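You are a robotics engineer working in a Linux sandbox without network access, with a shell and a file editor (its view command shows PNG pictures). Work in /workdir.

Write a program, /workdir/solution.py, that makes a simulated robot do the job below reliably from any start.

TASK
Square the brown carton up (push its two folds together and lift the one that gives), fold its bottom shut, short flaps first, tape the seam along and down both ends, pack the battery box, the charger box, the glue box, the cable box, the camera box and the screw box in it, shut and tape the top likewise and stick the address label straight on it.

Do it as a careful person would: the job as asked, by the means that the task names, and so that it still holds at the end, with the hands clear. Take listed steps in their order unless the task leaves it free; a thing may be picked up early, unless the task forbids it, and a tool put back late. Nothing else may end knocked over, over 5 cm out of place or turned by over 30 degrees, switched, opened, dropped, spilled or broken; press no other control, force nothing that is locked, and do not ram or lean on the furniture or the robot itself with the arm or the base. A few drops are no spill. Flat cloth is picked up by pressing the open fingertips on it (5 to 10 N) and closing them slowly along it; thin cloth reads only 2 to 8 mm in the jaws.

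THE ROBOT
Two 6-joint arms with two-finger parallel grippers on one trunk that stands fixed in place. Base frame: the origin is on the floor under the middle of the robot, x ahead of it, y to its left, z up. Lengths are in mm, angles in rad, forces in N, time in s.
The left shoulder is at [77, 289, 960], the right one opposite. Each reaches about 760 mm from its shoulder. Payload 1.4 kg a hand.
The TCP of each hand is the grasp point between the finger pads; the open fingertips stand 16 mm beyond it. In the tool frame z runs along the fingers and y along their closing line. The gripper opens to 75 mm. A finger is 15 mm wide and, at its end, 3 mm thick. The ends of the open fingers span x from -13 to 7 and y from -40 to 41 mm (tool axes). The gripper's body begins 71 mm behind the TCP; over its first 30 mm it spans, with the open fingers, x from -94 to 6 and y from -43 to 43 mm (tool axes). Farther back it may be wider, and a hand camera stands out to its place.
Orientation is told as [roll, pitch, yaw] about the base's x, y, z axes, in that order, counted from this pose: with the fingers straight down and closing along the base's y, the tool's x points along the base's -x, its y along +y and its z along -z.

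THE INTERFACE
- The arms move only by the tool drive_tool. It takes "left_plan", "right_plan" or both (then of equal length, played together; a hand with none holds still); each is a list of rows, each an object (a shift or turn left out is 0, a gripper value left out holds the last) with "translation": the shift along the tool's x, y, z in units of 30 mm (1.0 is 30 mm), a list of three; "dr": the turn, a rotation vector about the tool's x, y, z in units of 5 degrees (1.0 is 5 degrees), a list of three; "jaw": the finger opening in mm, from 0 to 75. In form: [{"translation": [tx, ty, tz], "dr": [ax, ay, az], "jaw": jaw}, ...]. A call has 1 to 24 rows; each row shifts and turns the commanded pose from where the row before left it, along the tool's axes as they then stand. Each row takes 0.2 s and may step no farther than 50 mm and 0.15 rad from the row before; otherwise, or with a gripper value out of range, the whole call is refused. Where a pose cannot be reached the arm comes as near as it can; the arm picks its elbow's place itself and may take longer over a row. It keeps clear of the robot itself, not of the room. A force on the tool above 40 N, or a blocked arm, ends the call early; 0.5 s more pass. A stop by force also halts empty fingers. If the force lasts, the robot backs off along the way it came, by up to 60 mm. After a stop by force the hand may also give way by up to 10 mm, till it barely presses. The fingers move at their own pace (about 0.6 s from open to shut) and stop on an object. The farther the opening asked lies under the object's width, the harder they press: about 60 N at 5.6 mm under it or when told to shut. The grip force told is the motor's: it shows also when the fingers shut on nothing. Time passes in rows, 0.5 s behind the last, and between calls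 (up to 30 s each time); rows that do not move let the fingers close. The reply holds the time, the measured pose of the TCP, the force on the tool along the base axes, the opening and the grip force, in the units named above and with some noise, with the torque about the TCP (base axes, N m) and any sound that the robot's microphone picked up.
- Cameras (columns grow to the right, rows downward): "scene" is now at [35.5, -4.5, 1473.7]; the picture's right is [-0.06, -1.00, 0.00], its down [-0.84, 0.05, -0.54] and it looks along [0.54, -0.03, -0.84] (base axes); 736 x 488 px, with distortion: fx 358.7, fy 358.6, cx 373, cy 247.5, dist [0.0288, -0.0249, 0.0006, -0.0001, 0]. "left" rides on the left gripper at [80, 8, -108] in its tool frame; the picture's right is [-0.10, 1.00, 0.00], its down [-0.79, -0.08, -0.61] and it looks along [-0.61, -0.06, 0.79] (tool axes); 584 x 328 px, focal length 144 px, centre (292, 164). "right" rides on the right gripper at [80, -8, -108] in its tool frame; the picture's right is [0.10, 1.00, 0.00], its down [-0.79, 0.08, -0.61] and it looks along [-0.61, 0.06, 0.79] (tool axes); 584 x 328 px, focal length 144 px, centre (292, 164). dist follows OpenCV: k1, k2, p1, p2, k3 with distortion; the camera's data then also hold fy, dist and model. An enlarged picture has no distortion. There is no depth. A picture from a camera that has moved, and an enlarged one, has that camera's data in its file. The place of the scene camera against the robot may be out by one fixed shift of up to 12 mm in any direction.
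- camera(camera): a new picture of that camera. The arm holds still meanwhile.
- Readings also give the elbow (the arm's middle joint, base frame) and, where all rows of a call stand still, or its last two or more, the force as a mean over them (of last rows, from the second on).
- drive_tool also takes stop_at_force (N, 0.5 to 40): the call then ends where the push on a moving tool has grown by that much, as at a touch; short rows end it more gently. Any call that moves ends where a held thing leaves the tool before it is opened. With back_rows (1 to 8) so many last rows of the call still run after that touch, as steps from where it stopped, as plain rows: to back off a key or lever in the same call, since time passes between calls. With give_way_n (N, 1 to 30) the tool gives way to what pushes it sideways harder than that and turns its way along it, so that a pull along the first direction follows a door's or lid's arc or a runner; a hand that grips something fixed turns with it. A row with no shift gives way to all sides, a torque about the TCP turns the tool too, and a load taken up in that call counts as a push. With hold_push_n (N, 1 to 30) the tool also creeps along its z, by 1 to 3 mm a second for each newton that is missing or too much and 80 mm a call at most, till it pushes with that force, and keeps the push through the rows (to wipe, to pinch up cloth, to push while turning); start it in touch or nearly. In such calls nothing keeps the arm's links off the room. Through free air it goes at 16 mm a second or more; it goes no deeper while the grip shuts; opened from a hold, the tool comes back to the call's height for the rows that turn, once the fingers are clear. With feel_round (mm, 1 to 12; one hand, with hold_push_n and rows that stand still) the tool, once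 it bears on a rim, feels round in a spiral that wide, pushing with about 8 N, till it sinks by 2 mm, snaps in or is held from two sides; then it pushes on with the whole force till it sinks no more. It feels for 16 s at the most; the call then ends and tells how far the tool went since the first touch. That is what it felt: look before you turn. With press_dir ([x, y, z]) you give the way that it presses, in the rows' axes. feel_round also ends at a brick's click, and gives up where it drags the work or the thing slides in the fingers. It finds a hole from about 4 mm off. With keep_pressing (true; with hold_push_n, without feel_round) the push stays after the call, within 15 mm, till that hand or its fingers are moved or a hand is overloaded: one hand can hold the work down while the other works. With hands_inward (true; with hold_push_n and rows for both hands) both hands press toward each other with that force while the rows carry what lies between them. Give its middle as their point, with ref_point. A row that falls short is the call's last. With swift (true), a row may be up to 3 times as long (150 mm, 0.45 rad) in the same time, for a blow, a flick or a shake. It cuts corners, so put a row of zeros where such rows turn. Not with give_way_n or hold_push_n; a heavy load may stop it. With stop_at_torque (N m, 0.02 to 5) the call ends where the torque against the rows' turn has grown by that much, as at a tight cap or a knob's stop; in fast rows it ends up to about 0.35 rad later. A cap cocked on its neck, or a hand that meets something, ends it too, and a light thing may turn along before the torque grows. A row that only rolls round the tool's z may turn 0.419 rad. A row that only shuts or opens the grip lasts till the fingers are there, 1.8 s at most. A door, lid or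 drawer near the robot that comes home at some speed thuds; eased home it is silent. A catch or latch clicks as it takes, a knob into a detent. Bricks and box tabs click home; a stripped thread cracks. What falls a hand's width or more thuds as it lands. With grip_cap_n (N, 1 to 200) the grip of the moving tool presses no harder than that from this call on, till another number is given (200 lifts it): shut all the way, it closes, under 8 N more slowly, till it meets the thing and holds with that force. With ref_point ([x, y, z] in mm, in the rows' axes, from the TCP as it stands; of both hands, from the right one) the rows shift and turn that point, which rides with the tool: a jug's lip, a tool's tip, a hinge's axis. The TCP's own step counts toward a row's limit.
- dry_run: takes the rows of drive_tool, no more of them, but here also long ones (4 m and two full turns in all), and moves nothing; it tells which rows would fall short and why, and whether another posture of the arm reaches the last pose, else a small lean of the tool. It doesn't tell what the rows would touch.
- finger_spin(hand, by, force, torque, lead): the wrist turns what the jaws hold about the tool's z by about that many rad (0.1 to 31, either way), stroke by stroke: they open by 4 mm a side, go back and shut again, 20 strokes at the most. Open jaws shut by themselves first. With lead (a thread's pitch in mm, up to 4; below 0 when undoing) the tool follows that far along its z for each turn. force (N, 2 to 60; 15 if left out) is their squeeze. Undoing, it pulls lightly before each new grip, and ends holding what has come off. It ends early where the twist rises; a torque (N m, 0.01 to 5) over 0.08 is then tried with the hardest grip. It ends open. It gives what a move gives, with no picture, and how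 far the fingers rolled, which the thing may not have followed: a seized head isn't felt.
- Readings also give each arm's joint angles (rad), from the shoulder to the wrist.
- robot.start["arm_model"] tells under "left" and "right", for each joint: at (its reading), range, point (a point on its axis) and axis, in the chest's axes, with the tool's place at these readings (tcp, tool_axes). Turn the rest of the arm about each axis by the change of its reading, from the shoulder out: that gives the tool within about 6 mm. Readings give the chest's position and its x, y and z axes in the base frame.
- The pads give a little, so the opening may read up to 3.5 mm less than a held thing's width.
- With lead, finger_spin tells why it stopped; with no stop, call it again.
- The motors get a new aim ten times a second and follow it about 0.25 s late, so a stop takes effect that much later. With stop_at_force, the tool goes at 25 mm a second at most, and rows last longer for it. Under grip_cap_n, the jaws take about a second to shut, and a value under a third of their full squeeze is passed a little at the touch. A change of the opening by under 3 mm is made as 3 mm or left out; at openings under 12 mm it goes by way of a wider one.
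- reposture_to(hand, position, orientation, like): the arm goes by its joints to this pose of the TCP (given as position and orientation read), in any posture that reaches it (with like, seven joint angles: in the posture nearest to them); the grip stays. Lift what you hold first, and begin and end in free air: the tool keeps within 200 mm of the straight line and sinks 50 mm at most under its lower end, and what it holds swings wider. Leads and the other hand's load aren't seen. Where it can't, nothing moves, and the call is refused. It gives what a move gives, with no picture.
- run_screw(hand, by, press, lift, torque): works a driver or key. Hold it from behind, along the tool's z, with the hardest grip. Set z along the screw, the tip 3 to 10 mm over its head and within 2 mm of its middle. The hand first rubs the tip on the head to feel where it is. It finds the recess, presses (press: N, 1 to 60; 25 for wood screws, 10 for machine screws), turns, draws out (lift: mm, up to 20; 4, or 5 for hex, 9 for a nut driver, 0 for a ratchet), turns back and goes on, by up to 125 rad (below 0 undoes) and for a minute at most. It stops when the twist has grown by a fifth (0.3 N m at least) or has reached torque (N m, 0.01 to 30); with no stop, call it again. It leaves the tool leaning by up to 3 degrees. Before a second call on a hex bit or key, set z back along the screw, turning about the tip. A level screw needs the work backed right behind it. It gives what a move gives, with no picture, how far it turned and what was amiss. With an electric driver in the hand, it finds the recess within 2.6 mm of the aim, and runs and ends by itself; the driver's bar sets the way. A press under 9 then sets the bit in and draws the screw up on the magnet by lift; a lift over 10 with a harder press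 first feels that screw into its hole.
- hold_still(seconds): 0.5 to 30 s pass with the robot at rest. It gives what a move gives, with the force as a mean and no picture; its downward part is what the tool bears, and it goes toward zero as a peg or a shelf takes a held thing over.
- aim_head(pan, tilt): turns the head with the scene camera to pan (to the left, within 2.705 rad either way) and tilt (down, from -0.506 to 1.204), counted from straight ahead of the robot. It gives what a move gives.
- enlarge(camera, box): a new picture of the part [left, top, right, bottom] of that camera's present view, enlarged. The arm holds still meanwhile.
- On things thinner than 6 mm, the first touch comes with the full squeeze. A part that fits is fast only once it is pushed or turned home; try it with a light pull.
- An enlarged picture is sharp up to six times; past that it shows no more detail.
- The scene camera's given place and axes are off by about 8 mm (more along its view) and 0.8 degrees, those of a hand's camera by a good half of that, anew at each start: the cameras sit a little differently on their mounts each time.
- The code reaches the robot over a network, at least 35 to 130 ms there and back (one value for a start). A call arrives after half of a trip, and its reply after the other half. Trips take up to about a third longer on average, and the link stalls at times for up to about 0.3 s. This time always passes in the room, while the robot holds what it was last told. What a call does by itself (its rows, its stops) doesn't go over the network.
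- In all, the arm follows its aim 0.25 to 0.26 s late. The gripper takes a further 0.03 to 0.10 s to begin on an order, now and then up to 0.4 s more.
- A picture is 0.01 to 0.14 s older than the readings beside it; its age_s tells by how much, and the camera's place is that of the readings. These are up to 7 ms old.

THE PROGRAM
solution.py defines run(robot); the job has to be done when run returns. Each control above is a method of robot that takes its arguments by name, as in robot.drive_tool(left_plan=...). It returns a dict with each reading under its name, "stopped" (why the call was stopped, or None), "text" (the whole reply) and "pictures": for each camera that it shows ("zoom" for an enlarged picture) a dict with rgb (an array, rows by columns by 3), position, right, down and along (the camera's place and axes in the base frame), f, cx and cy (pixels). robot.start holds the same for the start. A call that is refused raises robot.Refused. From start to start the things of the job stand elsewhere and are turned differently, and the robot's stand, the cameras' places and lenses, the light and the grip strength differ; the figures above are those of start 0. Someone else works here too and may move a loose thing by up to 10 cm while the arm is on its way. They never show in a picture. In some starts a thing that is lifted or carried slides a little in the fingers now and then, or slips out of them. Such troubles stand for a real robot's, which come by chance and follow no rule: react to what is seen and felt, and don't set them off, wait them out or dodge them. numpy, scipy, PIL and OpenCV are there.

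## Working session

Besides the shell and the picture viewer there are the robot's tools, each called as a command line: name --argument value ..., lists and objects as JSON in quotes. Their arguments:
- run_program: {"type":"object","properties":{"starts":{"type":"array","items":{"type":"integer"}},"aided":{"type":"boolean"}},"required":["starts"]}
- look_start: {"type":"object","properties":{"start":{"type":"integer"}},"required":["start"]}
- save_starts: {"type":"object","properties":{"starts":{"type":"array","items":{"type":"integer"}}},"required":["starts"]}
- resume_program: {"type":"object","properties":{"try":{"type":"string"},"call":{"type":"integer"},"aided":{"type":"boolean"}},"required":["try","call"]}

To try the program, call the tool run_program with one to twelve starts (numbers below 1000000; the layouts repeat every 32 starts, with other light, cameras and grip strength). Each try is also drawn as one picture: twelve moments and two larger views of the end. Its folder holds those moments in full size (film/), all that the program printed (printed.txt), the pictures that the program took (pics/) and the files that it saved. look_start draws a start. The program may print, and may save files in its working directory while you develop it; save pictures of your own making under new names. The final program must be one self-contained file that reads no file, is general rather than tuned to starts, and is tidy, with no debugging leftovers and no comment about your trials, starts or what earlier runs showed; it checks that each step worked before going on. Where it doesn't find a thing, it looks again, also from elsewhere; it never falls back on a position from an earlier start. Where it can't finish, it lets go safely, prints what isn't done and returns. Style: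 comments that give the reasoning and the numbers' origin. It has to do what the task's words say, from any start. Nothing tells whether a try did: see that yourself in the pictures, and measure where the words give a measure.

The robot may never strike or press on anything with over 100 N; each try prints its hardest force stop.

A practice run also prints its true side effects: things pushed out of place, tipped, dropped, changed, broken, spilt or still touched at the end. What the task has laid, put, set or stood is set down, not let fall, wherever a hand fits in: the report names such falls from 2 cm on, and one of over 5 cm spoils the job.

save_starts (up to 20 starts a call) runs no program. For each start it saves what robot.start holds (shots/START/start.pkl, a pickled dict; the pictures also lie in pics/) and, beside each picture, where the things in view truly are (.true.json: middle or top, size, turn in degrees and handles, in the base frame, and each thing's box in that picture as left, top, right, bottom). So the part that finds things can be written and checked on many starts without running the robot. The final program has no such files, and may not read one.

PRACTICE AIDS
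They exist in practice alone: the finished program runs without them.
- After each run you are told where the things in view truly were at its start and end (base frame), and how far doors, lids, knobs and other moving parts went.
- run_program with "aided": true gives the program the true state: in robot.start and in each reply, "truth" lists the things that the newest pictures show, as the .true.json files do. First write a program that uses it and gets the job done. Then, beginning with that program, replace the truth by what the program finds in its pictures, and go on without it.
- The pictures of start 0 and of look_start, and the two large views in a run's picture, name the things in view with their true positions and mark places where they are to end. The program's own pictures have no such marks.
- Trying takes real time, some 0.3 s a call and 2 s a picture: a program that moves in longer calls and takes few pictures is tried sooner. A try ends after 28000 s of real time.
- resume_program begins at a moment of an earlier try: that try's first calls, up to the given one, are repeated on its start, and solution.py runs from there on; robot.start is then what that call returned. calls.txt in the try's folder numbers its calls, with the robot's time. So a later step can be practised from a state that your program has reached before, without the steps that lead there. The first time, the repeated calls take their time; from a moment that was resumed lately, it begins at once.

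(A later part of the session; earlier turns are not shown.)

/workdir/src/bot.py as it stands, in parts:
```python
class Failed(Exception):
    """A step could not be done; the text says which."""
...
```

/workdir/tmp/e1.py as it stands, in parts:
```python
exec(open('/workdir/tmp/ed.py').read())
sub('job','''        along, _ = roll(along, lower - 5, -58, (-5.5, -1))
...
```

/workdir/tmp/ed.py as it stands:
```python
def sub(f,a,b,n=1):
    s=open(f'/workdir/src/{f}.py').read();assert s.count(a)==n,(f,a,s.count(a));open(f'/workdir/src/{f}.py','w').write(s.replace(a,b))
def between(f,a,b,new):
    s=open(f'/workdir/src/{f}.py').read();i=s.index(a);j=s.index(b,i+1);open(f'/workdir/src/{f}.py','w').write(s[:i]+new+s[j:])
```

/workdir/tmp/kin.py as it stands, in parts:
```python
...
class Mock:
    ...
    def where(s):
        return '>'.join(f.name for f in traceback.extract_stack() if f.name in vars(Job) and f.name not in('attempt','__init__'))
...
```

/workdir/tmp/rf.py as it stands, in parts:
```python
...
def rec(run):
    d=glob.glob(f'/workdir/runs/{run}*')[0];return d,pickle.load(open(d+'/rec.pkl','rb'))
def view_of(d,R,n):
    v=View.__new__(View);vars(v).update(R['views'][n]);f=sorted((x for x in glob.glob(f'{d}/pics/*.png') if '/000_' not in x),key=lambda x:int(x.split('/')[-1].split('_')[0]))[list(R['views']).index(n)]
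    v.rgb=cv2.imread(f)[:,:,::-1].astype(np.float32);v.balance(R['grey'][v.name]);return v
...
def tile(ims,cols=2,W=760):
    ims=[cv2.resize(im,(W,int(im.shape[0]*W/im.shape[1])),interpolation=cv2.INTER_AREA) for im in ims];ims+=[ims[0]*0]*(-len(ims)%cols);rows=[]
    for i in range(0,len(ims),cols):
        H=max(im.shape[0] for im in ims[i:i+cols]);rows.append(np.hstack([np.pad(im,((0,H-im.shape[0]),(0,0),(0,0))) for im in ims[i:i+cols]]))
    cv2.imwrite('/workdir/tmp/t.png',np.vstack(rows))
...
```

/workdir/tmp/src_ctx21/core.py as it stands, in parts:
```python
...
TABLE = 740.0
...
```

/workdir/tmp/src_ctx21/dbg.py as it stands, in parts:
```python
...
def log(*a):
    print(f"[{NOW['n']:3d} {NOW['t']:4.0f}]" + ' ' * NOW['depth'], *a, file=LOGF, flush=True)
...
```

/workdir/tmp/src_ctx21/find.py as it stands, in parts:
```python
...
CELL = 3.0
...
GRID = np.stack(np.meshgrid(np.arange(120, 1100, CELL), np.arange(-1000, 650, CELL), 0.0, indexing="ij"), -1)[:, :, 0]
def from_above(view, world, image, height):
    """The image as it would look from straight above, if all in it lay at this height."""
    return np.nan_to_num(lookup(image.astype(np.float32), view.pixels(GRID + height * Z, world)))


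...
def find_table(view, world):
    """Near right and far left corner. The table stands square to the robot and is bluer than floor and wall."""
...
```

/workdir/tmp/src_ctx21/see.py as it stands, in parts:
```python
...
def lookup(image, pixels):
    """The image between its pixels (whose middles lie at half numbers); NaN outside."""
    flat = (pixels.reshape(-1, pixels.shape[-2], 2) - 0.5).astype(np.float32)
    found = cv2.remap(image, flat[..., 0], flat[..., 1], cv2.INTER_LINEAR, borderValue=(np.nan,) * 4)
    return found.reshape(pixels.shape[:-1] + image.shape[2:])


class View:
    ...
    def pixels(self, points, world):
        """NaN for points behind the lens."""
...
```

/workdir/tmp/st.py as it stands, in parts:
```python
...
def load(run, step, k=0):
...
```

```bash
cd /workdir && sed -n 1,58p src/find.py; sed -n 145,178p src/scene.py; sed -n 73,100p src/see.py; sed -n 188,236p src/plan.py
```

```text
# ---------------------------------------------------------------- finding things that may be anywhere

CELL = 3.0
# The table is 700 deep; its last part lies in the wall's shadow and holds nothing.
TABLE_USED = 620.0
GRID = np.stack(np.meshgrid(np.arange(120, 1100, CELL), np.arange(-1000, 650, CELL), 0.0, indexing="ij"), -1)[:, :, 0]


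def from_above(view, world, image, height):
    """The image as it would look from straight above, if all in it lay at this height."""
    return np.nan_to_num(lookup(image.astype(np.float32), view.pixels(GRID + height * Z, world)))


def over_table(world):
    return np.all((GRID[..., :2] > world["table"][0]) & (GRID[..., :2] < world["table"][1]), axis=2)


def paint(canvas, corners, grow=0):
    """Fill the convex hull of corners (column, row), grown by so many cells."""
    hull = cv2.convexHull(np.round(corners).astype(np.int32))
    cv2.fillConvexPoly(canvas, hull, 1)
    if grow:
        cv2.polylines(canvas, [hull], True, 1, 2 * grow)


def patches(mask, least):
    """The cells of each patch of at least so many square mm, the largest first."""
    count, number, stats, _ = cv2.connectedComponentsWithStats(mask.astype(np.uint8))
    areas = stats[:, cv2.CC_STAT_AREA] * CELL ** 2
    return [GRID[number == k][:, :2] for k in sorted(range(1, count), key=lambda k: -areas[k]) if areas[k] > least]


def find_table(view, world):
    """Near right and far left corner. The table stands square to the robot and is bluer than floor and wall."""
    warmth = cv2.GaussianBlur(view.tint[..., 0] - view.tint[..., 1], (0, 0), 1)
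    mask = from_above(view, world, (warmth < 0.045) & (view.light > 0.6), TABLE) > 0.5
    found = patches(cv2.morphologyEx(mask.astype(np.uint8), cv2.MORPH_OPEN, np.ones((11, 11))), 250 ** 2)
    if not found:
        raise Failed("the table is not in sight")
    x, y = np.vstack(found).T
    near = np.percentile([x[y == line].min() for line in np.unique(y)], 30)
    spans = np.array([(y[x == line].min(), y[x == line].max()) for line in np.unique(x)])
    return np.array([(near, np.percentile(spans[:, 0], 30)), (near + TABLE_USED, np.percentile(spans[:, 1], 60))])


def find_board(view, world):
    """Middle (x, y) and yaw of the instruction board's foot: the longest side of the white patch that faces the robot."""
    white = over_table(world) & (from_above(view, world, view.likeliest("white"), TABLE) > 0.4)
    found = patches(cv2.morphologyEx(white.astype(np.uint8), cv2.MORPH_CLOSE, np.ones((4, 4))), 130 ** 2)
    if not found:
        raise Failed("the instruction board is not in sight")
    hull = cv2.approxPolyDP(cv2.convexHull(found[0].astype(np.float32)), 8, True)[:, 0].astype(float)
    a, b = max(zip(hull, np.roll(hull, -1, 0)), key=lambda side: side[0][1] - side[1][1])
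    return vec(*(a + b) / 2, heading(a - b) - 90)



    def survey(self):
        """Find everything, then let both hands look at it: one fit of all the pictures gives the things' places
        together with the errors of the cameras and the arms."""
        world, marks = self.world, ["carton", *BOXES]
        self.rest()
        self.aim(*HEAD[0])
        world["table"] = find_table(self.overview, world)
        world["board"] = find_board(self.overview, world)
        for name in ("gun", "carton", "label", *BOXES):
            self.find(name, fresh=False)
        self.feeder = world["label"][:3]
        views = [self.look_closer("carton", "gun"), self.look_closer("label", *BOXES)]
        self.turn_right_way_round(views[0])
        for hand in HANDS:
            own, mirror = [], vec(SIDE[hand], 1, SIDE[hand], SIDE[hand])
            for (x, y, z), lean in SURVEY:
                self.go(hand, tip_at(vec(x, y if hand == "left" else -y - 80, z), leaning(*mirror * lean)))
                own.append(self.look(hand))
            self.rest(hand)
            # The fingers are never far off in their own camera; a wide search would take the gripper's body for them.
            for names, plays in ((marks, (40, 20)), (marks + ["fingers"], (10,))):
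                fit(world, own, names, {key: ERRORS[key] for key in (hand, hand + " camera")}, plays)
            views += own
        if fit(world, views, marks + ["fingers"], {**ERRORS, **dict.fromkeys(marks, (30, 30, 10))}, (8, 5, 3)) < 0.7:
            raise Failed("the cameras do not agree on where the things are")
        for hand in HANDS:
            self.arms.arm[hand].calibrate(world[hand])
        world["table"], world["board"] = find_table(self.overview, world), find_board(self.overview, world)
        for name in ("gun", "label"):
            self.find(name)
        self.feeder = world["label"][:3]

    def fixtures(self):
    def table_grey(self, world):
        """The commonest colour among the nearly neutral ones where the table must be. The lower half of a hand's
        picture is left out: it shows the black gripper."""
        spots = np.array([[(x, y, TABLE) for x in range(360, 700, 8)] for y in range(-560, 320, 8)])
        rgb = self.rgb[:int(self.centre[1])] if self.name in HANDS else self.rgb
        colours = lookup(rgb, np.nan_to_num(self.pixels(spots, world), nan=-9)).reshape(-1, 3)
        colours = colours[np.ptp(colours, axis=1) < 0.25 * colours.mean(1)]
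        grey = np.median(colours, axis=0)
        return np.median(colours[np.abs(colours / grey - 1).max(1) < 0.3], axis=0)

    def balance(self, grey):
        relative = cv2.GaussianBlur(self.rgb, (0, 0), 0.6) / grey.astype(np.float32)
        self.light = relative.mean(2)
        self.tint = (relative[..., ::2] - self.light[..., None]) / (self.light[..., None] + 0.02)
        self.matches = {}

    def hide(self, balls, world):
        """Leave out what these balls cover."""
        p, axes = self.camera(world)
        radii = (balls[:, 3] + 8) * self.focal[0] / ((balls[:, :3] - p) @ axes[:, 2])
        cover = np.zeros(self.light.shape, np.uint8)
        for middle, radius in zip(self.pixels(balls[:, :3], world), radii):
            if np.all(np.abs(middle) < 5000):
                cv2.circle(cover, tuple(map(int, middle)), int(radius), 1, -1)
        self.light[cover > 0] = self.tint[cover > 0] = np.nan

    def match(self, material):
        """1 where the picture has that material's colour, 0 on the table; NaN on the black gripper."""

    def drawing(self, name):
        """The nearest place to which a fingertip can drag a thing so that it is easy to take, the hand's lean, and their
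        rating. On its way the thing may nudge loose ones by 25 mm."""
        scene, (_, right), (_, left) = self.scene, *self.scene.world["table"]
        start, blocks, plain = scene.world[name], scene.obstacles(name), grasps_for(name)[:16]
        loose = [(middle, K, half - (25, 25, -100)) for middle, K, half in map(scene.block_of, scene.on_table - {name, "label"})]
        half = scene.block_of(name)[2]

        def lean_for(end):
            return best_of((20, 35, 50, 60, 70), lambda lean: min(scene.room(hand_for(name), drawing_pose(name, place, lean, above), blocks)
                                                                   for place in (start, end) for above in (0, 35)))

        def rating(end):
            swept = np.vstack([footprint(place, (-half[0], half[0]), (-half[1], half[1])) for place in np.linspace(start, end, 7)[1:]])
            mark = min(0.3 + gap(swept, scene.fixtures()) / 10, 0.3 + gap(swept, loose) / 35, self.support(end, 50),
                       (min(left - end[1], end[1] - right) - 50) / 15)
            if mark < 0:
                return mark - 2
            return min(mark, lean_for(end)[1], best_of(plain, lambda grasp: self.grasp_room(name, end, grasp, blocks))[1])

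        end, mark = best_of([start + far * vec(cos(way), sin(way), 0) for far in range(40, 281, 40) for way in range(0, 360, 10)], rating)
        return end, lean_for(end)[0], mark

    def out_of_the_way(self, name, state):
        """The rating of a place for a box or the gun: below 0 in the way of the work, 0.3 or more outside it, the
        more the better it can be taken upright when its turn comes."""
        mark = gap(self.keep_out, [self.scene.block_of(name, state)]) / 8
        if mark < 0.3:
            return mark - 0.3
        standing = (*on_table(self.packing, TABLE + 95), vec(HALF_WIDE + 8, HALF_LONG + 8, 95))
        blocks = self.scene.blocks(name, "carton") + [standing]
        return np.clip(0.5 + best_of(grasps_for(name, upright=True), lambda grasp: self.grasp_room(name, state, grasp, blocks))[1], 0.3, mark)

    def parking(self, name, grasp):
        """The best place for a thing that will be held with this grasp, and its rating."""
        (near, right), (_, left) = self.scene.world["table"]
        state, others = self.scene.world[name], self.scene.blocks(name)
        if name == "gun":
            options = places_near(state, np.arange(near + 60, 690, 30), np.arange(max(right + 110, -820), -330, 30), range(-10, 101, 15))
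        else:
            # Filling up from the near left corner leaves the most room for the rest.
            corner = vec(near, min(left, 480), 0)
            options = places_near(corner, np.arange(near + 35, 560, 15), np.arange(corner[1] - 30, 0, -15), [0])
            options = [option + (0, 0, yaw) for option in options for yaw in (0, 180, -90, 90, -45, 135)]

        def rating(option):
            middle, K, half = self.scene.block_of(name, option)
            extent = np.abs(K) @ half
```

```bash
cd /workdir && for f in runs/11[29]_*/log.txt runs/12[135]_*/log.txt; do s=$(echo $f | sed 's/.*start\([0-9]*\).*/\1/'); echo -n "$((s%32)):$(grep -m1 PLAN $f | sed 's/.*table \(\[[^]]*\]\).*/\1/' | tr -s ' ') "; done; cat tmp/rf.py | head -30; ls runs/125_start1068/pics | head -5
```

```text
0:[ 294. -904. 914. 425.] 1:[ 342. -856. 962. 485.] 2:[ 330. -823. 950. 527.] 3:[ 252. -943. 872. 386.] 10:[ 246. -1000. 866. 329.] 11:[ 234. -847. 854. 488.] 13:[ 228. -1000. 848. 332.] 14:[ 186. -955. 806. 374.] 4:[ 282. -1000. 902. 320.] 5:[ 240. -1000. 860. 332.] 6:[ 240. -808. 860. 521.] 7:[ 339. -811. 959. 521.] 8:[ 306. -919. 926. 419.] 18:[ 198. -997. 818. 335.] 20:[ 246. -1000. 866. 326.] 23:[ 243. -937. 863. 392.] 9:[ 180. -853. 800. 479.] 12:[ 192. -898. 812. 431.] 15:[ 342. -856. 962. 473.] 16:[ 339. -799. 959. 542.] 17:[ 291. -850. 911. 479.] 19:[ 234. -805. 854. 527.] 21:[ 189. -898. 809. 431.] 22:[ 249. -802. 869. 521.] 24:[ 240. -943. 860. 383.] 25:[ 282. -853. 902. 479.] 26:[ 192. -901. 812. 434.] 27:[ 186. -844. 806. 485.] 28:[ 249. -853. 869. 476.] 29:[ 195. -859. 815. 473.] 30:[ 192. -853. 812. 473.] 31:[ 234. -895. 854. 443.] 0:[ 291. -907. 911. 422.] 1:[ 339. -856. 959. 479.] 2:[ 333. -811. 953. 524.] 3:[ 243. -946. 863. 389.] 4:[ 285. -1000. 905. 323.] 5:[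 237. -1000. 857. 326.] 6:[ 237. -811. 857. 524.] 7:[ 342. -808. 962. 527.] 8:[ 294. -904. 914. 425.] 9:[ 186. -856. 806. 476.] 10:[ 252. -1000. 872. 329.] 11:[ 228. -847. 848. 482.] 12:[ 195. -944.2 815. 527. ] 13:[ 237. -1000. 857. 332.] """rf.py RUN:CALL ... : redo the recorded fits at those calls with the present code, and draw them"""
exec(open('/workdir/tmp/v2.py').read())
import glob
def rec(run):
    d=glob.glob(f'/workdir/runs/{run}*')[0];return d,pickle.load(open(d+'/rec.pkl','rb'))
def view_of(d,R,n):
    v=View.__new__(View);vars(v).update(R['views'][n]);f=sorted((x for x in glob.glob(f'{d}/pics/*.png') if '/000_' not in x),key=lambda x:int(x.split('/')[-1].split('_')[0]))[list(R['views']).index(n)]
    v.rgb=cv2.imread(f)[:,:,::-1].astype(np.float32);v.balance(R['grey'][v.name]);return v
def drawfit(v,names,w,s=1):
    im=cv2.resize(v.rgb[:,:,::-1].astype(np.uint8),None,fx=s,fy=s,interpolation=cv2.INTER_CUBIC)
    for n in names:
        if n=='fingers' and v.name=='scene': continue
        sh=v.shape(n,w)
        for p in v.outline(sh,w)[1]:
            if np.isfinite(p).all() and abs(p).max()<5000: cv2.circle(im,(int(p[0]*s),int(p[1]*s)),1,(255,0,255),-1)
        for p in v.edges(sh,w,4)[2]: cv2.circle(im,(int(p[0]*s),int(p[1]*s)),1,(0,255,0),-1)
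    return im
def tile(ims,cols=2,W=760):
    ims=[cv2.resize(im,(W,int(im.shape[0]*W/im.shape[1])),interpolation=cv2.INTER_AREA) for im in ims];ims+=[ims[0]*0]*(-len(ims)%cols);rows=[]
    for i in range(0,len(ims),cols):
        H=max(im.shape[0] for im in ims[i:i+cols]);rows.append(np.hstack([np.pad(im,((0,H-im.shape[0]),(0,0),(0,0))) for im in ims[i:i+cols]]))
    cv2.imwrite('/workdir/tmp/t.png',np.vstack(rows))
if __name__=='__main__':
    ims=[]
    for a in sys.argv[1:]:
        run,n=a.split(':');d,R=rec(run)
        _,w,vs,names,free,plays,share,after=[f for f in R['fits'] if f[0]==int(n)][0]
        V=[view_of(d,R,k) for k in vs];sh=fit(w,V,names,free,plays);print(a,names,'%.2f was %.2f'%(sh,share),[w[k] for k in free])
        ims+=[drawfit(v,names,w,2) for v in V]
    tile(ims,2,640)
000_left.json
000_left.png
000_right.json
000_right.png
000_scene.json
```

```bash
cd /workdir && cat > tmp/tab.py <<'E'
exec(open('/workdir/tmp/rf.py').read().split("if __name__")[0])
def overview(d):
    R=pickle.load(open(d+'/rec.pkl','rb')); n=list(R['views'])[0]; return view_of(d,R,n),R['world']
if __name__=='__main__':
  ims=[]
  for r in sys.argv[1:]:
    v,w=overview(glob.glob(f'/workdir/runs/{r}*')[0])
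    top=from_above(v,w,v.rgb,TABLE)[:,:,::-1].astype(np.uint8)
    warmth=cv2.GaussianBlur(v.tint[...,0]-v.tint[...,1],(0,0),1)
    m=from_above(v,w,(warmth<0.045)&(v.light>0.6),TABLE)>0.5
    t=find_table(v,w); top=top.copy()
    for im in (top,):
        a=((t-GRID[0,0,:2])/CELL).astype(int); cv2.rectangle(im,(a[0][1],a[0][0]),(a[1][1],a[1][0]),(0,0,255),1)
    ims+=[top[::-1,::-1],np.dstack([m*255]*3).astype(np.uint8)[::-1,::-1]]
  tile(ims,2,640)
E
python3 -W ignore tmp/tab.py 125_start1068 121_start1036 2>&1 | tail -3; ls runs | grep -c start; ls -d runs/121* | head -3
```

```text
242
runs/121_start1033
runs/121_start1036
runs/121_start1039
```

View /workdir/tmp/t.png

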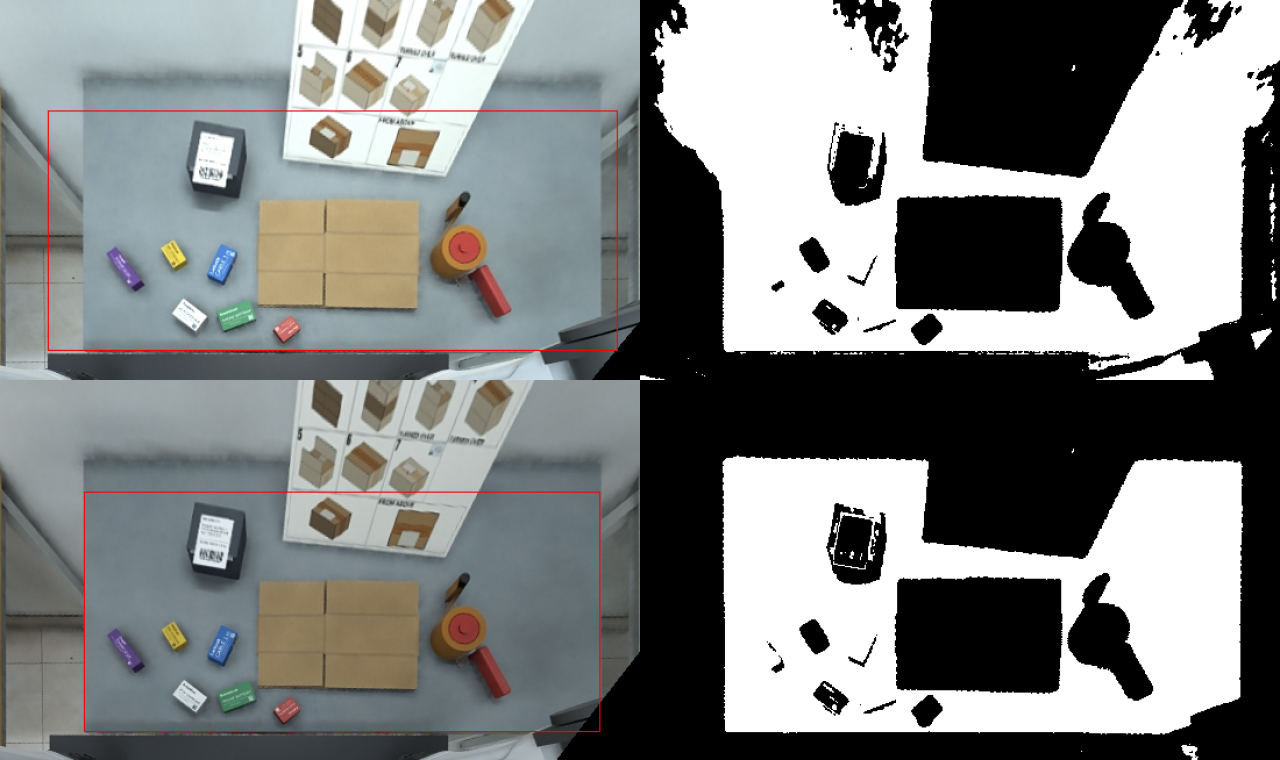

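```bash
cd /workdir && cat > tmp/tab2.py <<'E'
exec(open('/workdir/tmp/tab.py').read().split("if __name__=='__main__':\n  ims")[0])
out={}
for d in sorted(glob.glob('/workdir/runs/*_start*')):
    s=int(d.split('start')[1])
    try:
        R=pickle.load(open(d+'/rec.pkl','rb'))
        if 'world' not in R: continue
        v,w=overview(d)
        if v.name!='scene': continue
        out[s]=(lookup(v.tint[...,0]-v.tint[...,1],v.pixels(GRID+TABLE*Z,w)).astype(np.float16),lookup(v.light,v.pixels(GRID+TABLE*Z,w)).astype(np.float16),find_table(v,w),d)
    except Exception as e: pass
pickle.dump(out,open('/workdir/tmp/tabs.pkl','wb'));print(len(out),sorted(out))
E
python3 -W ignore tmp/tab2.py; ls shots | wc -l; grep -n "def lookup" -B26 src/see.py | head -40
```

```text
80 [0, 1, 2, 3, 4, 5, 6, 7, 8, 9, 10, 11, 12, 13, 14, 15, 16, 17, 18, 19, 20, 21, 22, 23, 24, 25, 26, 27, 28, 29, 30, 31, 46, 50, 1024, 1025, 1026, 1027, 1028, 1029, 1030, 1031, 1032, 1033, 1034, 1035, 1036, 1037, 1038, 1039, 1040, 1041, 1042, 1043, 1044, 1045, 1046, 1047, 1048, 1049, 1050, 1051, 1052, 1053, 1054, 1055, 1056, 1057, 1058, 1059, 1060, 1061, 1062, 1063, 1064, 1065, 1066, 1067, 1068, 1069]
32
1-
2-
3-# ---------------------------------------------------------------- seeing
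4-
5-# Share of red and of blue in each material, after dividing by the table's grey; that takes out the
6-# camera's colour cast and the light. The white things are told by their brightness instead.
7-TINTS = {"card": (0.29, -0.29), "battery": (-0.19, -0.08), "glue": (0.03, 0.23), "cable": (-0.33, 0.39),
8-         "camera": (0.68, -0.37), "screw": (0.43, -0.58), "red": (0.72, -0.39), "tape": (0.5, -0.46)}
9-
10-# How large the unknown errors may be (mm, degrees). The scene camera: shift and turn. An arm: the zeros
11-# of its joints and a shift. A hand's camera: shift and turn on its mount.
12-ERRORS = {"scene": vec(12, 12, 12, 0.8, 0.8, 0.8),
13-          **{hand: vec(0.4, 0.4, 0.7, 2.5, 1.3, 2, 10, 4, 3) for hand in HANDS},
14-          **{hand + " camera": vec(3, 3, 7, 0.3, 0.3, 0.3) for hand in HANDS}}
15-
16-
17-def moved(pose, error):
18-    """A pose shifted and turned along its own axes."""
19-    return pose[0] + pose[1] @ error[:3], pose[1] @ from_rotvec(np.radians(error[3:]))
20-
21-
22-def gun_in_hand(slip):
23-    """The gun's pose in the tool frame, after it has slipped so much from the taping grip."""
24-    return compose(moved((np.zeros(3), np.eye(3)), slip), inverse(TAPE_GRIP))
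25-
26-
27:def lookup(image, pixels):
```

```bash
cd /workdir && cat > tmp/tab3.py <<'E'
exec(open('/workdir/tmp/v2.py').read())
T=pickle.load(open('/workdir/tmp/tabs.pkl','rb'))
def steps(image):
    """along axis 1"""
    image=image.astype(np.float32)
    return np.nan_to_num(np.nanmedian(cv2.filter2D(image,-1,np.array([[-1]*5+[0]+[1]*5],np.float32)/5),axis=0))
xs,ys=GRID[:,0,0],GRID[0,:,1]
rows=[]
for s in sorted(T,key=lambda s:(s%32,s)):
    w,l,t,d=T[s]
    band=(xs>t[0][0]+30)&(xs<t[0][0]+590)
    p=steps(w[band]); L=np.argmax(np.where(ys>200,p,-9)); Rr=np.argmin(np.where(ys<-600,p,9))
    sec=np.where((ys>200)&(np.abs(ys-ys[L])>25),p,-9).max()
    band=(ys>ys[L]-1250)&(ys<ys[L]-30)
    q=steps(np.log(l[:,band].astype(np.float32)).T); N=np.argmax(np.where(xs<450,q,-9)); s2=np.where((xs<450)&(np.abs(xs-xs[N])>25),q,-9).max()
    rows.append((s%32,s,ys[L]-t[1][1],p[L],sec,ys[L]-ys[Rr],p[Rr],xs[N]-t[0][0],q[N],s2,ys[L]))
r=np.array(rows);np.set_printoptions(precision=3,suppress=True,linewidth=200)
print(np.percentile(r,[0,5,50,95,100],axis=0))
print(r[(np.abs(r[:,2])>9)|(r[:,3]<2.5*r[:,4])|(np.abs(r[:,7])>9)][:20])
E
python3 -W ignore tmp/tab3.py
```

```text
[[   0.       0.      -6.       0.114    0.005 1209.      -0.12  -159.       0.301    0.049  437.   ]
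 [   1.       3.95    -3.       0.123    0.006 1280.85    -0.114 -156.       0.338    0.065  476.   ]
 [  13.    1029.5     60.       0.154    0.085 1335.      -0.097  -57.       0.672    0.133  536.   ]
 [  29.05  1065.05   216.15     0.498    0.148 1548.      -0.013   -2.85     0.849    0.267  638.   ]
 [  31.    1069.     219.       0.503    0.156 1551.      -0.01     0.       0.96     0.353  638.   ]]
[[   0.       0.     210.       0.485    0.12  1545.      -0.101 -105.       0.658    0.267  635.   ]
 [   0.    1024.     213.       0.459    0.127 1545.      -0.115  -99.       0.67     0.178  638.   ]
 [   0.    1056.     213.       0.463    0.128 1545.      -0.107 -108.       0.789    0.179  635.   ]
 [   1.       1.       0.       0.114    0.007 1338.      -0.097 -156.       0.882    0.102  479.   ]
 [   1.    1025.      -3.       0.115    0.009 1338.      -0.098 -159.       0.518    0.353  482.   ]
 [   1.    1057.       3.       0.132    0.005 1341.      -0.1   -153.       0.706    0.234  482.   ]
 [   2.       2.       3.       0.136    0.007 1338.      -0.096 -156.       0.743    0.237  527.   ]
 [   2.    1026.      -3.       0.132    0.006 1347.      -0.091 -159.       0.73     0.291  524.   ]
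 [   2.    1058.       0.       0.139    0.006 1335.      -0.095 -153.       0.704    0.182  524.   ]
 [   3.       3.     213.       0.503    0.122 1548.      -0.094  -63.       0.795    0.064  602.   ]
 [   3.    1027.     213.       0.485    0.105 1548.      -0.11   -57.       0.657    0.128  599.   ]
 [   3.    1059.     213.       0.472    0.104 1548.      -0.096  -60.       0.587    0.099  602.   ]
 [   4.       4.     213.       0.466    0.097 1287.      -0.014 -102.       0.68     0.207  536.   ]
 [   4.    1028.     216.       0.468    0.095 1281.      -0.015 -102.       0.764    0.149  536.   ]
 [   4.    1060.     216.       0.476    0.083 1278.      -0.015  -99.       0.681    0.19   539.   ]
 [   5.       5.     216.       0.468    0.091 1281.      -0.016  -57.       0.709    0.061  545.   ]
 [   5.    1029.     216.       0.492    0.097 1539.      -0.014  -51.       0.723    0.114  548.   ]
 [   5.    1061.     216.       0.457    0.106 1278.      -0.01   -54.       0.853    0.08   542.   ]
 [   6.       6.       6.       0.151    0.006 1335.      -0.096  -57.       0.759    0.107  527.   ]
 [   6.    1030.       3.       0.149    0.007 1335.      -0.092  -51.       0.776    0.138  524.   ]]
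```

```bash
cd /workdir && cat > tmp/tab4.py <<'E'
exec(open('/workdir/tmp/tab3.py').read().split("rows=[]")[0])
rows=[]
for s in sorted(T,key=lambda s:(s%32,s)):
    w,l,t,d=T[s]
    band=(xs>t[0][0]+30)&(xs<t[0][0]+330)
    p=steps(w[band]); 
    first=np.argmax((ys>250)&(p>0.04)); L=first+np.argmax(p[first:first+10])
    inside=p[(ys>250)&(ys<ys[L]-25)].max()
    prof=np.nanmedian(w[band].astype(np.float32),axis=0)
    wn=np.nanmedian(w[:,(ys>ys[L]-1250)&(ys<ys[L]-30)].astype(np.float32),axis=1); ln=np.nanmedian(l[:,(ys>ys[L]-1250)&(ys<ys[L]-30)].astype(np.float32),axis=1); N=np.argmin(np.abs(xs-t[0][0]))
    rows.append((s%32,s,ys[L]-t[1][1],p[L],inside,ys[L],prof[L-6],prof[L+5],t[0][0],wn[N-5],wn[N+5],ln[N-5],ln[N+5]))
r=np.array(rows);np.set_printoptions(precision=3,suppress=True,linewidth=200)
print(np.percentile(r,[0,5,50,95,100],axis=0))
print(r[(np.abs(r[:,2])>9)][:20])
print([ (int(k),int(np.ptp(r[r[:,0]==k,5])),int(np.ptp(r[r[:,0]==k,8]))) for k in range(32)])
E
python3 -W ignore tmp/tab4.py
```

```text
Traceback (most recent call last):
  File "/workdir/tmp/tab4.py", line 8, in <module>
    inside=p[(ys>250)&(ys<ys[L]-25)].max()
ValueError: zero-size array to reduction operation maximum which has no identity
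```

```bash
cd /workdir && sed -i 's/p\[(ys>250)&(ys<ys\[L\]-25)\].max()/p[(ys>250)\&(ys<ys[L]-25)].max(initial=0)/' tmp/tab4.py && python3 -W ignore tmp/tab4.py
```

```text
[[   0.       0.    -252.       0.047    0.     251.      -0.022   -0.004  180.       0.019   -0.016    0.454    0.732]
 [   1.       3.95  -204.9      0.078    0.     281.      -0.016    0.062  186.       0.023   -0.005    0.483    0.777]
 [  13.    1029.5      3.       0.157    0.007  431.      -0.002    0.17   240.       0.103    0.002    0.935    0.931]
 [  29.05  1065.05     6.       0.172    0.025  527.       0.008    0.186  342.       0.13     0.01     1.125    1.   ]
 [  31.    1069.       6.       0.175    0.039  530.       0.019    0.196  348.       0.146    0.017    1.175    1.02 ]]
[[  12.    1068.     -90.       0.142    0.005  434.      -0.022    0.131  195.       0.019    0.007    0.497    0.855]
 [  15.      15.    -225.       0.078    0.     251.      -0.012    0.065  342.       0.103    0.009    0.972    0.877]
 [  15.    1039.    -222.       0.083    0.     251.      -0.01     0.067  342.       0.117    0.01     0.982    0.883]
 [  16.      16.    -252.       0.048    0.     281.      -0.018   -0.004  336.       0.104    0.004    0.958    0.873]
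 [  16.    1040.    -249.       0.078    0.01   293.      -0.014   -0.002  339.       0.087    0.014    0.864    0.906]
 [  28.      28.    -204.       0.047    0.01   281.      -0.015   -0.004  252.       0.08    -0.005    0.817    0.896]
 [  28.    1052.    -201.       0.07     0.     275.       0.003    0.009  249.       0.113    0.004    1.047    0.926]]
[(0, 3, 3), (1, 3, 9), (2, 0, 6), (3, 0, 18), (4, 3, 3), (5, 3, 3), (6, 3, 3), (7, 3, 9), (8, 12, 12), (9, 3, 12), (10, 3, 6), (11, 3, 6), (12, 3, 3), (13, 0, 9), (14, 0, 3), (15, 0, 0), (16, 12, 3), (17, 0, 0), (18, 0, 6), (19, 0, 0), (20, 0, 3), (21, 0, 3), (22, 3, 3), (23, 3, 3), (24, 3, 0), (25, 0, 0), (26, 0, 3), (27, 6, 3), (28, 6, 3), (29, 0, 6), (30, 3, 3), (31, 6, 0)]
```

```bash
cd /workdir && cat > tmp/tab4.py <<'E'
exec(open('/workdir/tmp/tab3.py').read().split("rows=[]")[0])
rows=[]
def rise(profile): return np.convolve(profile,[1]*6+[0]+[-1]*6,'same')/6
for s in sorted(T,key=lambda s:(s%32,s)):
    w,l,t,d=T[s]; w=cv2.GaussianBlur(w.astype(np.float32),(0,0),1)
    like=np.nan_to_num(np.clip(1-np.abs(w)/0.12,0,1)*(l>0.6))
    q=rise(like[:,(ys>-700)&(ys<300)].mean(1))*(xs<450); N=np.argmax(q); near=xs[N]
    p=-rise(like[(xs>near)&(xs<near+330)].mean(0))*(ys>250)*(ys<600); L=np.argmax(p)
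    rows.append((s%32,s,ys[L]-t[1][1],p[L],p[np.abs(ys-ys[L])>25].max(),ys[L],near-t[0][0],q[N],q[np.abs(xs-near)>25].max(),near))
r=np.array(rows);np.set_printoptions(precision=2,suppress=True,linewidth=200)
print(np.percentile(r,[0,5,50,95,100],axis=0))
print(r[(np.abs(r[:,2])>9)|(np.abs(r[:,6])>9)|(r[:,3]<1.8*r[:,4])|(r[:,7]<1.8*r[:,8])][:20])
print([ (int(k),int(np.ptp(r[r[:,0]==k,5])),int(np.ptp(r[r[:,0]==k,9]))) for k in range(32)])
E
python3 -W ignore tmp/tab4.py
```

```text
[[   0.      0.    -90.      0.77    0.01  326.     -6.      0.33    0.05  177.  ]
 [   1.      3.95   -3.15    0.81    0.01  329.     -6.      0.42    0.06  183.  ]
 [  13.   1029.5     0.      0.87    0.09  434.     -3.      0.71    0.1   238.5 ]
 [  29.05 1065.05    3.      0.9     0.27  527.15    0.      0.79    0.18  339.  ]
 [  31.   1069.      6.      0.9     0.29  536.      3.      0.84    0.26  345.  ]]
[[   2.   1026.     -3.      0.84    0.13  524.      0.      0.42    0.26  330.  ]
 [   7.   1063.      0.      0.86    0.11  527.     -6.      0.33    0.19  336.  ]
 [  12.   1068.    -90.      0.8     0.13  434.     -3.      0.69    0.15  192.  ]]
[(0, 0, 6), (1, 3, 12), (2, 3, 3), (3, 3, 15), (4, 0, 6), (5, 3, 6), (6, 3, 6), (7, 3, 9), (8, 9, 15), (9, 3, 15), (10, 0, 6), (11, 6, 6), (12, 6, 3), (13, 0, 9), (14, 3, 0), (15, 3, 0), (16, 3, 6), (17, 0, 3), (18, 3, 6), (19, 0, 3), (20, 0, 3), (21, 3, 3), (22, 0, 3), (23, 3, 0), (24, 0, 3), (25, 3, 0), (26, 3, 3), (27, 3, 0), (28, 6, 6), (29, 3, 6), (30, 0, 3), (31, 6, 3)]
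```

```bash
cd /workdir && for k in 0.08 0.06; do sed "s/0.12,0,1/$k,0,1/" tmp/tab4.py > tmp/tab5.py; python3 -W ignore tmp/tab5.py | head -n -1; done
```

```text
[[   0.      0.    -90.      0.74    0.    323.     -6.      0.46    0.01  177.  ]
 [   1.      3.95   -6.15    0.77    0.01  328.85   -3.      0.55    0.01  183.  ]
 [  13.   1029.5     0.      0.86    0.11  434.     -3.      0.79    0.05  238.5 ]
 [  29.05 1065.05    3.      0.89    0.28  524.15    0.      0.85    0.1   339.  ]
 [  31.   1069.      3.      0.91    0.32  533.      0.      0.87    0.11  345.  ]]
[[  12.   1068.    -90.      0.77    0.14  434.     -3.      0.68    0.1   192.  ]]
[[   0.      0.    -90.      0.68    0.01  323.     -3.      0.46    0.    180.  ]
 [   1.      3.95   -6.15    0.71    0.02  326.     -3.      0.56    0.    186.  ]
 [  13.   1029.5     0.      0.83    0.1   432.5     0.      0.78    0.03  238.5 ]
 [  29.05 1065.05    0.15    0.87    0.28  524.15    0.15    0.85    0.08  339.15]
 [  31.   1069.      3.      0.89    0.33  533.      3.      0.86    0.09  345.  ]]
[[  12.   1068.    -90.      0.69    0.14  434.     -3.      0.67    0.08  192.  ]]
```

```bash
cd /workdir && python3 - <<'E'
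exec(open('tmp/ed.py').read())
between('find','def find_table','def find_board','''def find_table(view, world):
    """Near right and far left corner. The table stands square to the robot and is bluer than the floor round it, by
    0.1 or more: its near and its left edge are where that colour begins and ends most sharply."""
    warmth = cv2.GaussianBlur(view.tint[..., 0] - view.tint[..., 1], (0, 0), 1)
    alike = from_above(view, world, np.clip(1 - np.abs(warmth) / 0.08, 0, 1) * (view.light > 0.6), TABLE)
    x, y = GRID[:, 0, 0], GRID[0, :, 1]

    def edge(places, profile, low, high):
        rise = np.convolve(profile, [1] * 6 + [0] + [-1] * 6, "same") / 6 * (low < places) * (places < high)
        if rise.max() < 0.2:
            raise Failed("the table's edge is not in sight")
        return places[rise.argmax()]

    near = edge(x, alike[:, (-700 < y) & (y < 300)].mean(1), 140, 450)
    left = edge(y, -alike[(near < x) & (x < near + 330)].mean(0), 250, 600)
    return np.array([(near, left - TABLE_WIDE), (near + TABLE_USED, left)])


''')
sub('find','''# The table is 700 deep; its last part lies in the wall's shadow and holds nothing.
TABLE_USED = 620.0''','''# The table is 1330 wide and 700 deep; its last part lies in the wall's shadow and holds nothing.
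TABLE_WIDE, TABLE_USED = 1330.0, 620.0''')
E
cat > tmp/tab6.py <<'E'
exec(open('/workdir/tmp/tab.py').read().split("if __name__=='__main__':\n  ims")[0])
T=pickle.load(open('/workdir/tmp/tabs.pkl','rb')); D=[]
for s,(w,l,t,d) in T.items():
    v,w=overview(d); a=find_table(v,w); w0=dict(w); w0['scene']=np.zeros(6); b=find_table(v,w0)
    D.append((*(a-t).ravel(),*(b-a).ravel()))
print(np.percentile(D,[0,5,50,95,100],axis=0))
E
python3 -W ignore tmp/tab6.py; grep -n 'EXC\|=====' runs/125_start1063/log.txt | cut -c1-160
```

```text
[[ -6.   -7.   -6.  -90.  -21.  -39.  -21.  -39. ]
 [ -3.   -4.   -3.   -6.   -6.1 -24.   -6.1 -24. ]
 [ -3.    2.   -3.    0.    3.   -6.    3.   -6. ]
 [  0.    6.    0.    3.   15.   12.   15.   12. ]
 [  0.   47.    0.    3.   21.   21.   21.   21. ]]
1:[  0    0] ===== look round
51:[ 48   83] ===== make room
148:[120  180] ===== square the carton up
218:[179  302] ===== turn its bottom up
246:[199  334] ===== fold the bottom flaps
306:[251  437] ===== tape the bottom
425:[343  598] ===== stand it upright
536:[418  706] ===== pack the battery box
551:[430  722]   EXC take Failed('the fingers did not close on the battery')
552:[430  722]  EXC pack Failed('the fingers did not close on the battery')
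624:[478  798] ===== pack the charger box
648:[508  845] ===== pack the glue box
671:[529  877] ===== pack the cable box
699:[554  919] ===== pack the camera box
730:[582  960] ===== pack the screw box
755:[604  994] ===== fold the top flaps
804:[652 1089] ===== tape the top
921:[737 1247] ===== stick the label on
972:[785 1318] ===== put the tape gun back
991:[800 1336] ===== clear the hands
```

```bash
cd /workdir && sed -n 425,556p runs/125_start1063/log.txt | cut -c1-170 | grep -v '^\S* *\S* *m[0-9]' 
```

```text
[343  598] ===== stand it upright
[344  598] FIT carton 0.91 [344] [450.  -75.5  46.1  90.2  90.   90.   90.   90.    0.    0.    0.    0.    1. ] | true 
[344  598] > carry
[344  598]  > keep_room
[345  598]   FIT battery 1.00 [345] [551.5 247.4 -34.7] | true None
[345  598]   FIT charger 0.99 [345] [377.1 315.1 -89.7] | true None
[345  598]   FIT glue 0.91 [345] [425.7 214.    9.7] | true None
[345  598]   FIT cable 1.00 [345] [449.7 449.4 -44.9] | true None
[345  598]   FIT camera 1.00 [345] [465.3 326.9  84.7] | true None
[345  598]   FIT screw 0.93 [345] [412.7 394.6 -49.9] | true None
[349  608]  FIT carton 0.87 [348, 349] [452.2 -75.6  45.2  89.5  90.   90.   90.   90.    0.    0.    0.    0.    1. ] | true 
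[359  628] FIT carton 0.67 [359] [414.2 -21.9   2.5  90.5  90.   90.   90.   90.    0.    0.    0.    0.    1. ] | true 
[361  629] FIT carton 0.93 [361] [414.3 -21.8   2.3  90.5  90.   90.   90.   90.    0.    0.    0.    0.    1. ] | true 
[361  629] FIT carton 0.80 [361] [414.8 -21.4   2.1  88.7  90.   90.   90.   90.    0.    0.    0.    0.    1. ] | true 
[361  629] FIT carton 0.93 [361] [414.3 -21.9   2.3  90.5  90.   90.   90.   90.    0.    0.    0.    0.    1. ] | true 
[361  629] FIT carton 0.94 [361] [414.3 -21.7   2.4  90.4  90.   90.   90.   90.    0.    0.    0.    0.    1. ] | true 
[362  629] FIT carton 0.63 [362] [414.1 -22.2   2.6  90.5  90.   90.   90.   90.    0.    0.    0.    0.    1. ] | true 
[362  629] > back_off
[366  633] FIT carton 0.62 [366] [414.4 -22.2   2.3  90.7  90.   90.   90.   90.    0.    0.    0.    0.    1. ] | true 
[368  634] FIT carton 0.93 [368] [414.2 -21.7   2.4  90.4  90.   90.   90.   90.    0.    0.    0.    0.    1. ] | true 
[368  634] FIT carton 0.93 [368] [414.2 -21.7   2.4  90.4  90.   90.   90.   90.    0.    0.    0.    0.    1. ] | true 
[368  634] FIT carton 0.93 [368] [414.3 -21.6   2.5  90.3  90.   90.   90.   90.    0.    0.    0.    0.    1. ] | true 
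[369  634] FIT carton 0.65 [369] [414.2 -22.2   2.6  90.5  90.   90.   90.   90.    0.    0.    0.    0.    1. ] | true 
[369  634] > back_off
[373  637] FIT carton 0.66 [373] [414.1 -22.    2.5  90.6  90.   90.   90.   90.    0.    0.    0.    0.    1. ] | true 
[375  638] FIT carton 0.94 [375] [414.2 -21.7   2.4  90.4  90.   90.   90.   90.    0.    0.    0.    0.    1. ] | true 
[375  638] FIT carton 0.95 [375] [414.9 -21.9   2.1  90.4  90.   90.   90.   90.    0.    0.    0.    0.    1. ] | true 
[375  638] FIT carton 0.94 [375] [414.3 -21.7   2.4  90.4  90.   90.   90.   90.    0.    0.    0.    0.    1. ] | true 
[375  638] FIT carton 0.93 [375] [414.3 -21.6   2.5  90.3  90.   90.   90.   90.    0.    0.    0.    0.    1. ] | true 
[376  638] FIT carton 0.64 [376] [414.1 -22.1   2.7  90.4  90.   90.   90.   90.    0.    0.    0.    0.    1. ] | true 
[376  638] > back_off
[380  642] FIT carton 0.62 [380] [414.4 -22.3   2.3  90.7  90.   90.   90.   90.    0.    0.    0.    0.    1. ] | true 
[382  643] FIT carton 0.93 [382] [414.3 -21.7   2.4  90.4  90.   90.   90.   90.    0.    0.    0.    0.    1. ] | true 
[382  643] FIT carton 0.94 [382] [414.3 -21.7   2.4  90.4  90.   90.   90.   90.    0.    0.    0.    0.    1. ] | true 
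[382  643] FIT carton 0.93 [382] [414.3 -21.6   2.5  90.3  90.   90.   90.   90.    0.    0.    0.    0.    1. ] | true 
[383  643] FIT carton 0.65 [383] [414.1 -22.2   2.6  90.5  90.   90.   90.   90.    0.    0.    0.    0.    1. ] | true 
[383  643] > carry
[383  643]  > keep_room
[384  643]   FIT battery 1.00 [384] [551.5 247.5 -34.8] | true None
[384  643]   FIT charger 0.99 [384] [377.1 315.1 -89.7] | true None
[384  643]   FIT glue 0.91 [384] [425.7 214.    9.7] | true None
[384  643]   FIT cable 1.00 [384] [449.8 449.5 -44.8] | true None
[384  643]   FIT camera 1.00 [384] [465.2 326.9  84.7] | true None
[384  643]   FIT screw 0.93 [384] [412.7 394.6 -49.9] | true None
[388  653]  FIT carton 0.67 [387, 388] [415.9 -27.7   3.5  92.8  90.   90.   90.   90.    0.    0.    0.    0.    1. ] | true 
[399  673] FIT carton 0.84 [399] [403.  -23.   -0.2  90.7  90.   90.   90.   90.    0.    0.    0.    0.    2. ] | true 
[399  673] FIT carton 0.16 [399] [390.5 -26.   -4.7  93.9  90.   90.   90.   90.    0.    0.    0.    0.    1. ] | true 
[399  673] FIT carton 0.09 [399] [406.3 -34.4   6.6  96.4  90.   90.   90.   90.    0.    0.    0.    0.    3. ] | true 
[401  674] FIT carton 0.99 [401] [403.1 -23.3  -0.2  91.4  90.   90.   90.   90.    0.    0.    0.    0.    2. ] | true 
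[401  674] FIT carton 0.93 [401] [357.2 -21.8  -0.2  89.4  90.   90.   90.   90.    0.    0.    0.    0.    1. ] | true 
[401  674] FIT carton 0.92 [401] [357.2 -21.7  -0.3  89.5  90.   90.   90.   90.    0.    0.    0.    0.    1. ] | true 
[401  674] FIT carton 0.93 [401] [357.2 -21.8  -0.2  89.4  90.   90.   90.   90.    0.    0.    0.    0.    1. ] | true 
[401  674] FIT carton 0.93 [401] [357.2 -22.1  -0.   89.5  90.   90.   90.   90.    0.    0.    0.    0.    1. ] | true 
[401  674] FIT carton 0.82 [401] [355.2 -19.8  -0.5  89.7  90.   90.   90.   90.    0.    0.    0.    0.    3. ] | true 
[402  674] FIT carton 0.87 [402] [403.  -23.1  -0.2  90.6  90.   90.   90.   90.    0.    0.    0.    0.    2. ] | true 
[402  674] FIT carton 0.67 [402] [357.3 -21.5  -0.4  90.8  90.   90.   90.   90.    0.    0.    0.    0.    1. ] | true 
[402  674] FIT carton 0.39 [402] [355.3 -18.4  -0.3  88.8  90.   90.   90.   90.    0.    0.    0.    0.    3. ] | true 
[402  674] > carry
[402  674]  > keep_room
[403  674]   FIT battery 0.99 [403] [551.5 247.5 -34.7] | true None
[403  674]   FIT charger 1.00 [403] [377.1 315.1 -89.7] | true None
[403  674]   FIT glue 0.90 [403] [425.7 214.    9.7] | true None
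[403  674]   FIT cable 1.00 [403] [449.8 449.5 -44.7] | true None
[403  674]   FIT camera 1.00 [403] [465.3 326.9  84.7] | true None
[403  674]   FIT screw 0.93 [403] [412.7 394.7 -49.8] | true None
[407  685]  FIT carton 0.85 [406, 407] [404.2 -24.7  -1.2  90.4  90.   90.   90.   90.    0.    0.    0.    0.    2. ] | true 
[418  706] FIT carton 0.99 [418] [407.8 -22.9  -0.1  90.4  90.   90.   90.   90.    0.4   0.    1.1   1.7   3. ] | true 
[418  706] ===== pack the battery box
[418  706] > pack battery
[419  706]  FIT carton 0.98 [419] [407.8 -22.9  -0.1  90.4  90.   90.   90.   90.    0.3   0.    1.    1.8   3. ] | true 
[419  706]  > take battery
[421  711]   FIT battery 1.00 [421] [556.6 245.1 -34.8] | true None
[430  722]   EXC take Failed('the fingers did not close on the battery')
[430  722]  EXC pack Failed('the fingers did not close on the battery')
[430  722] > back_off
```

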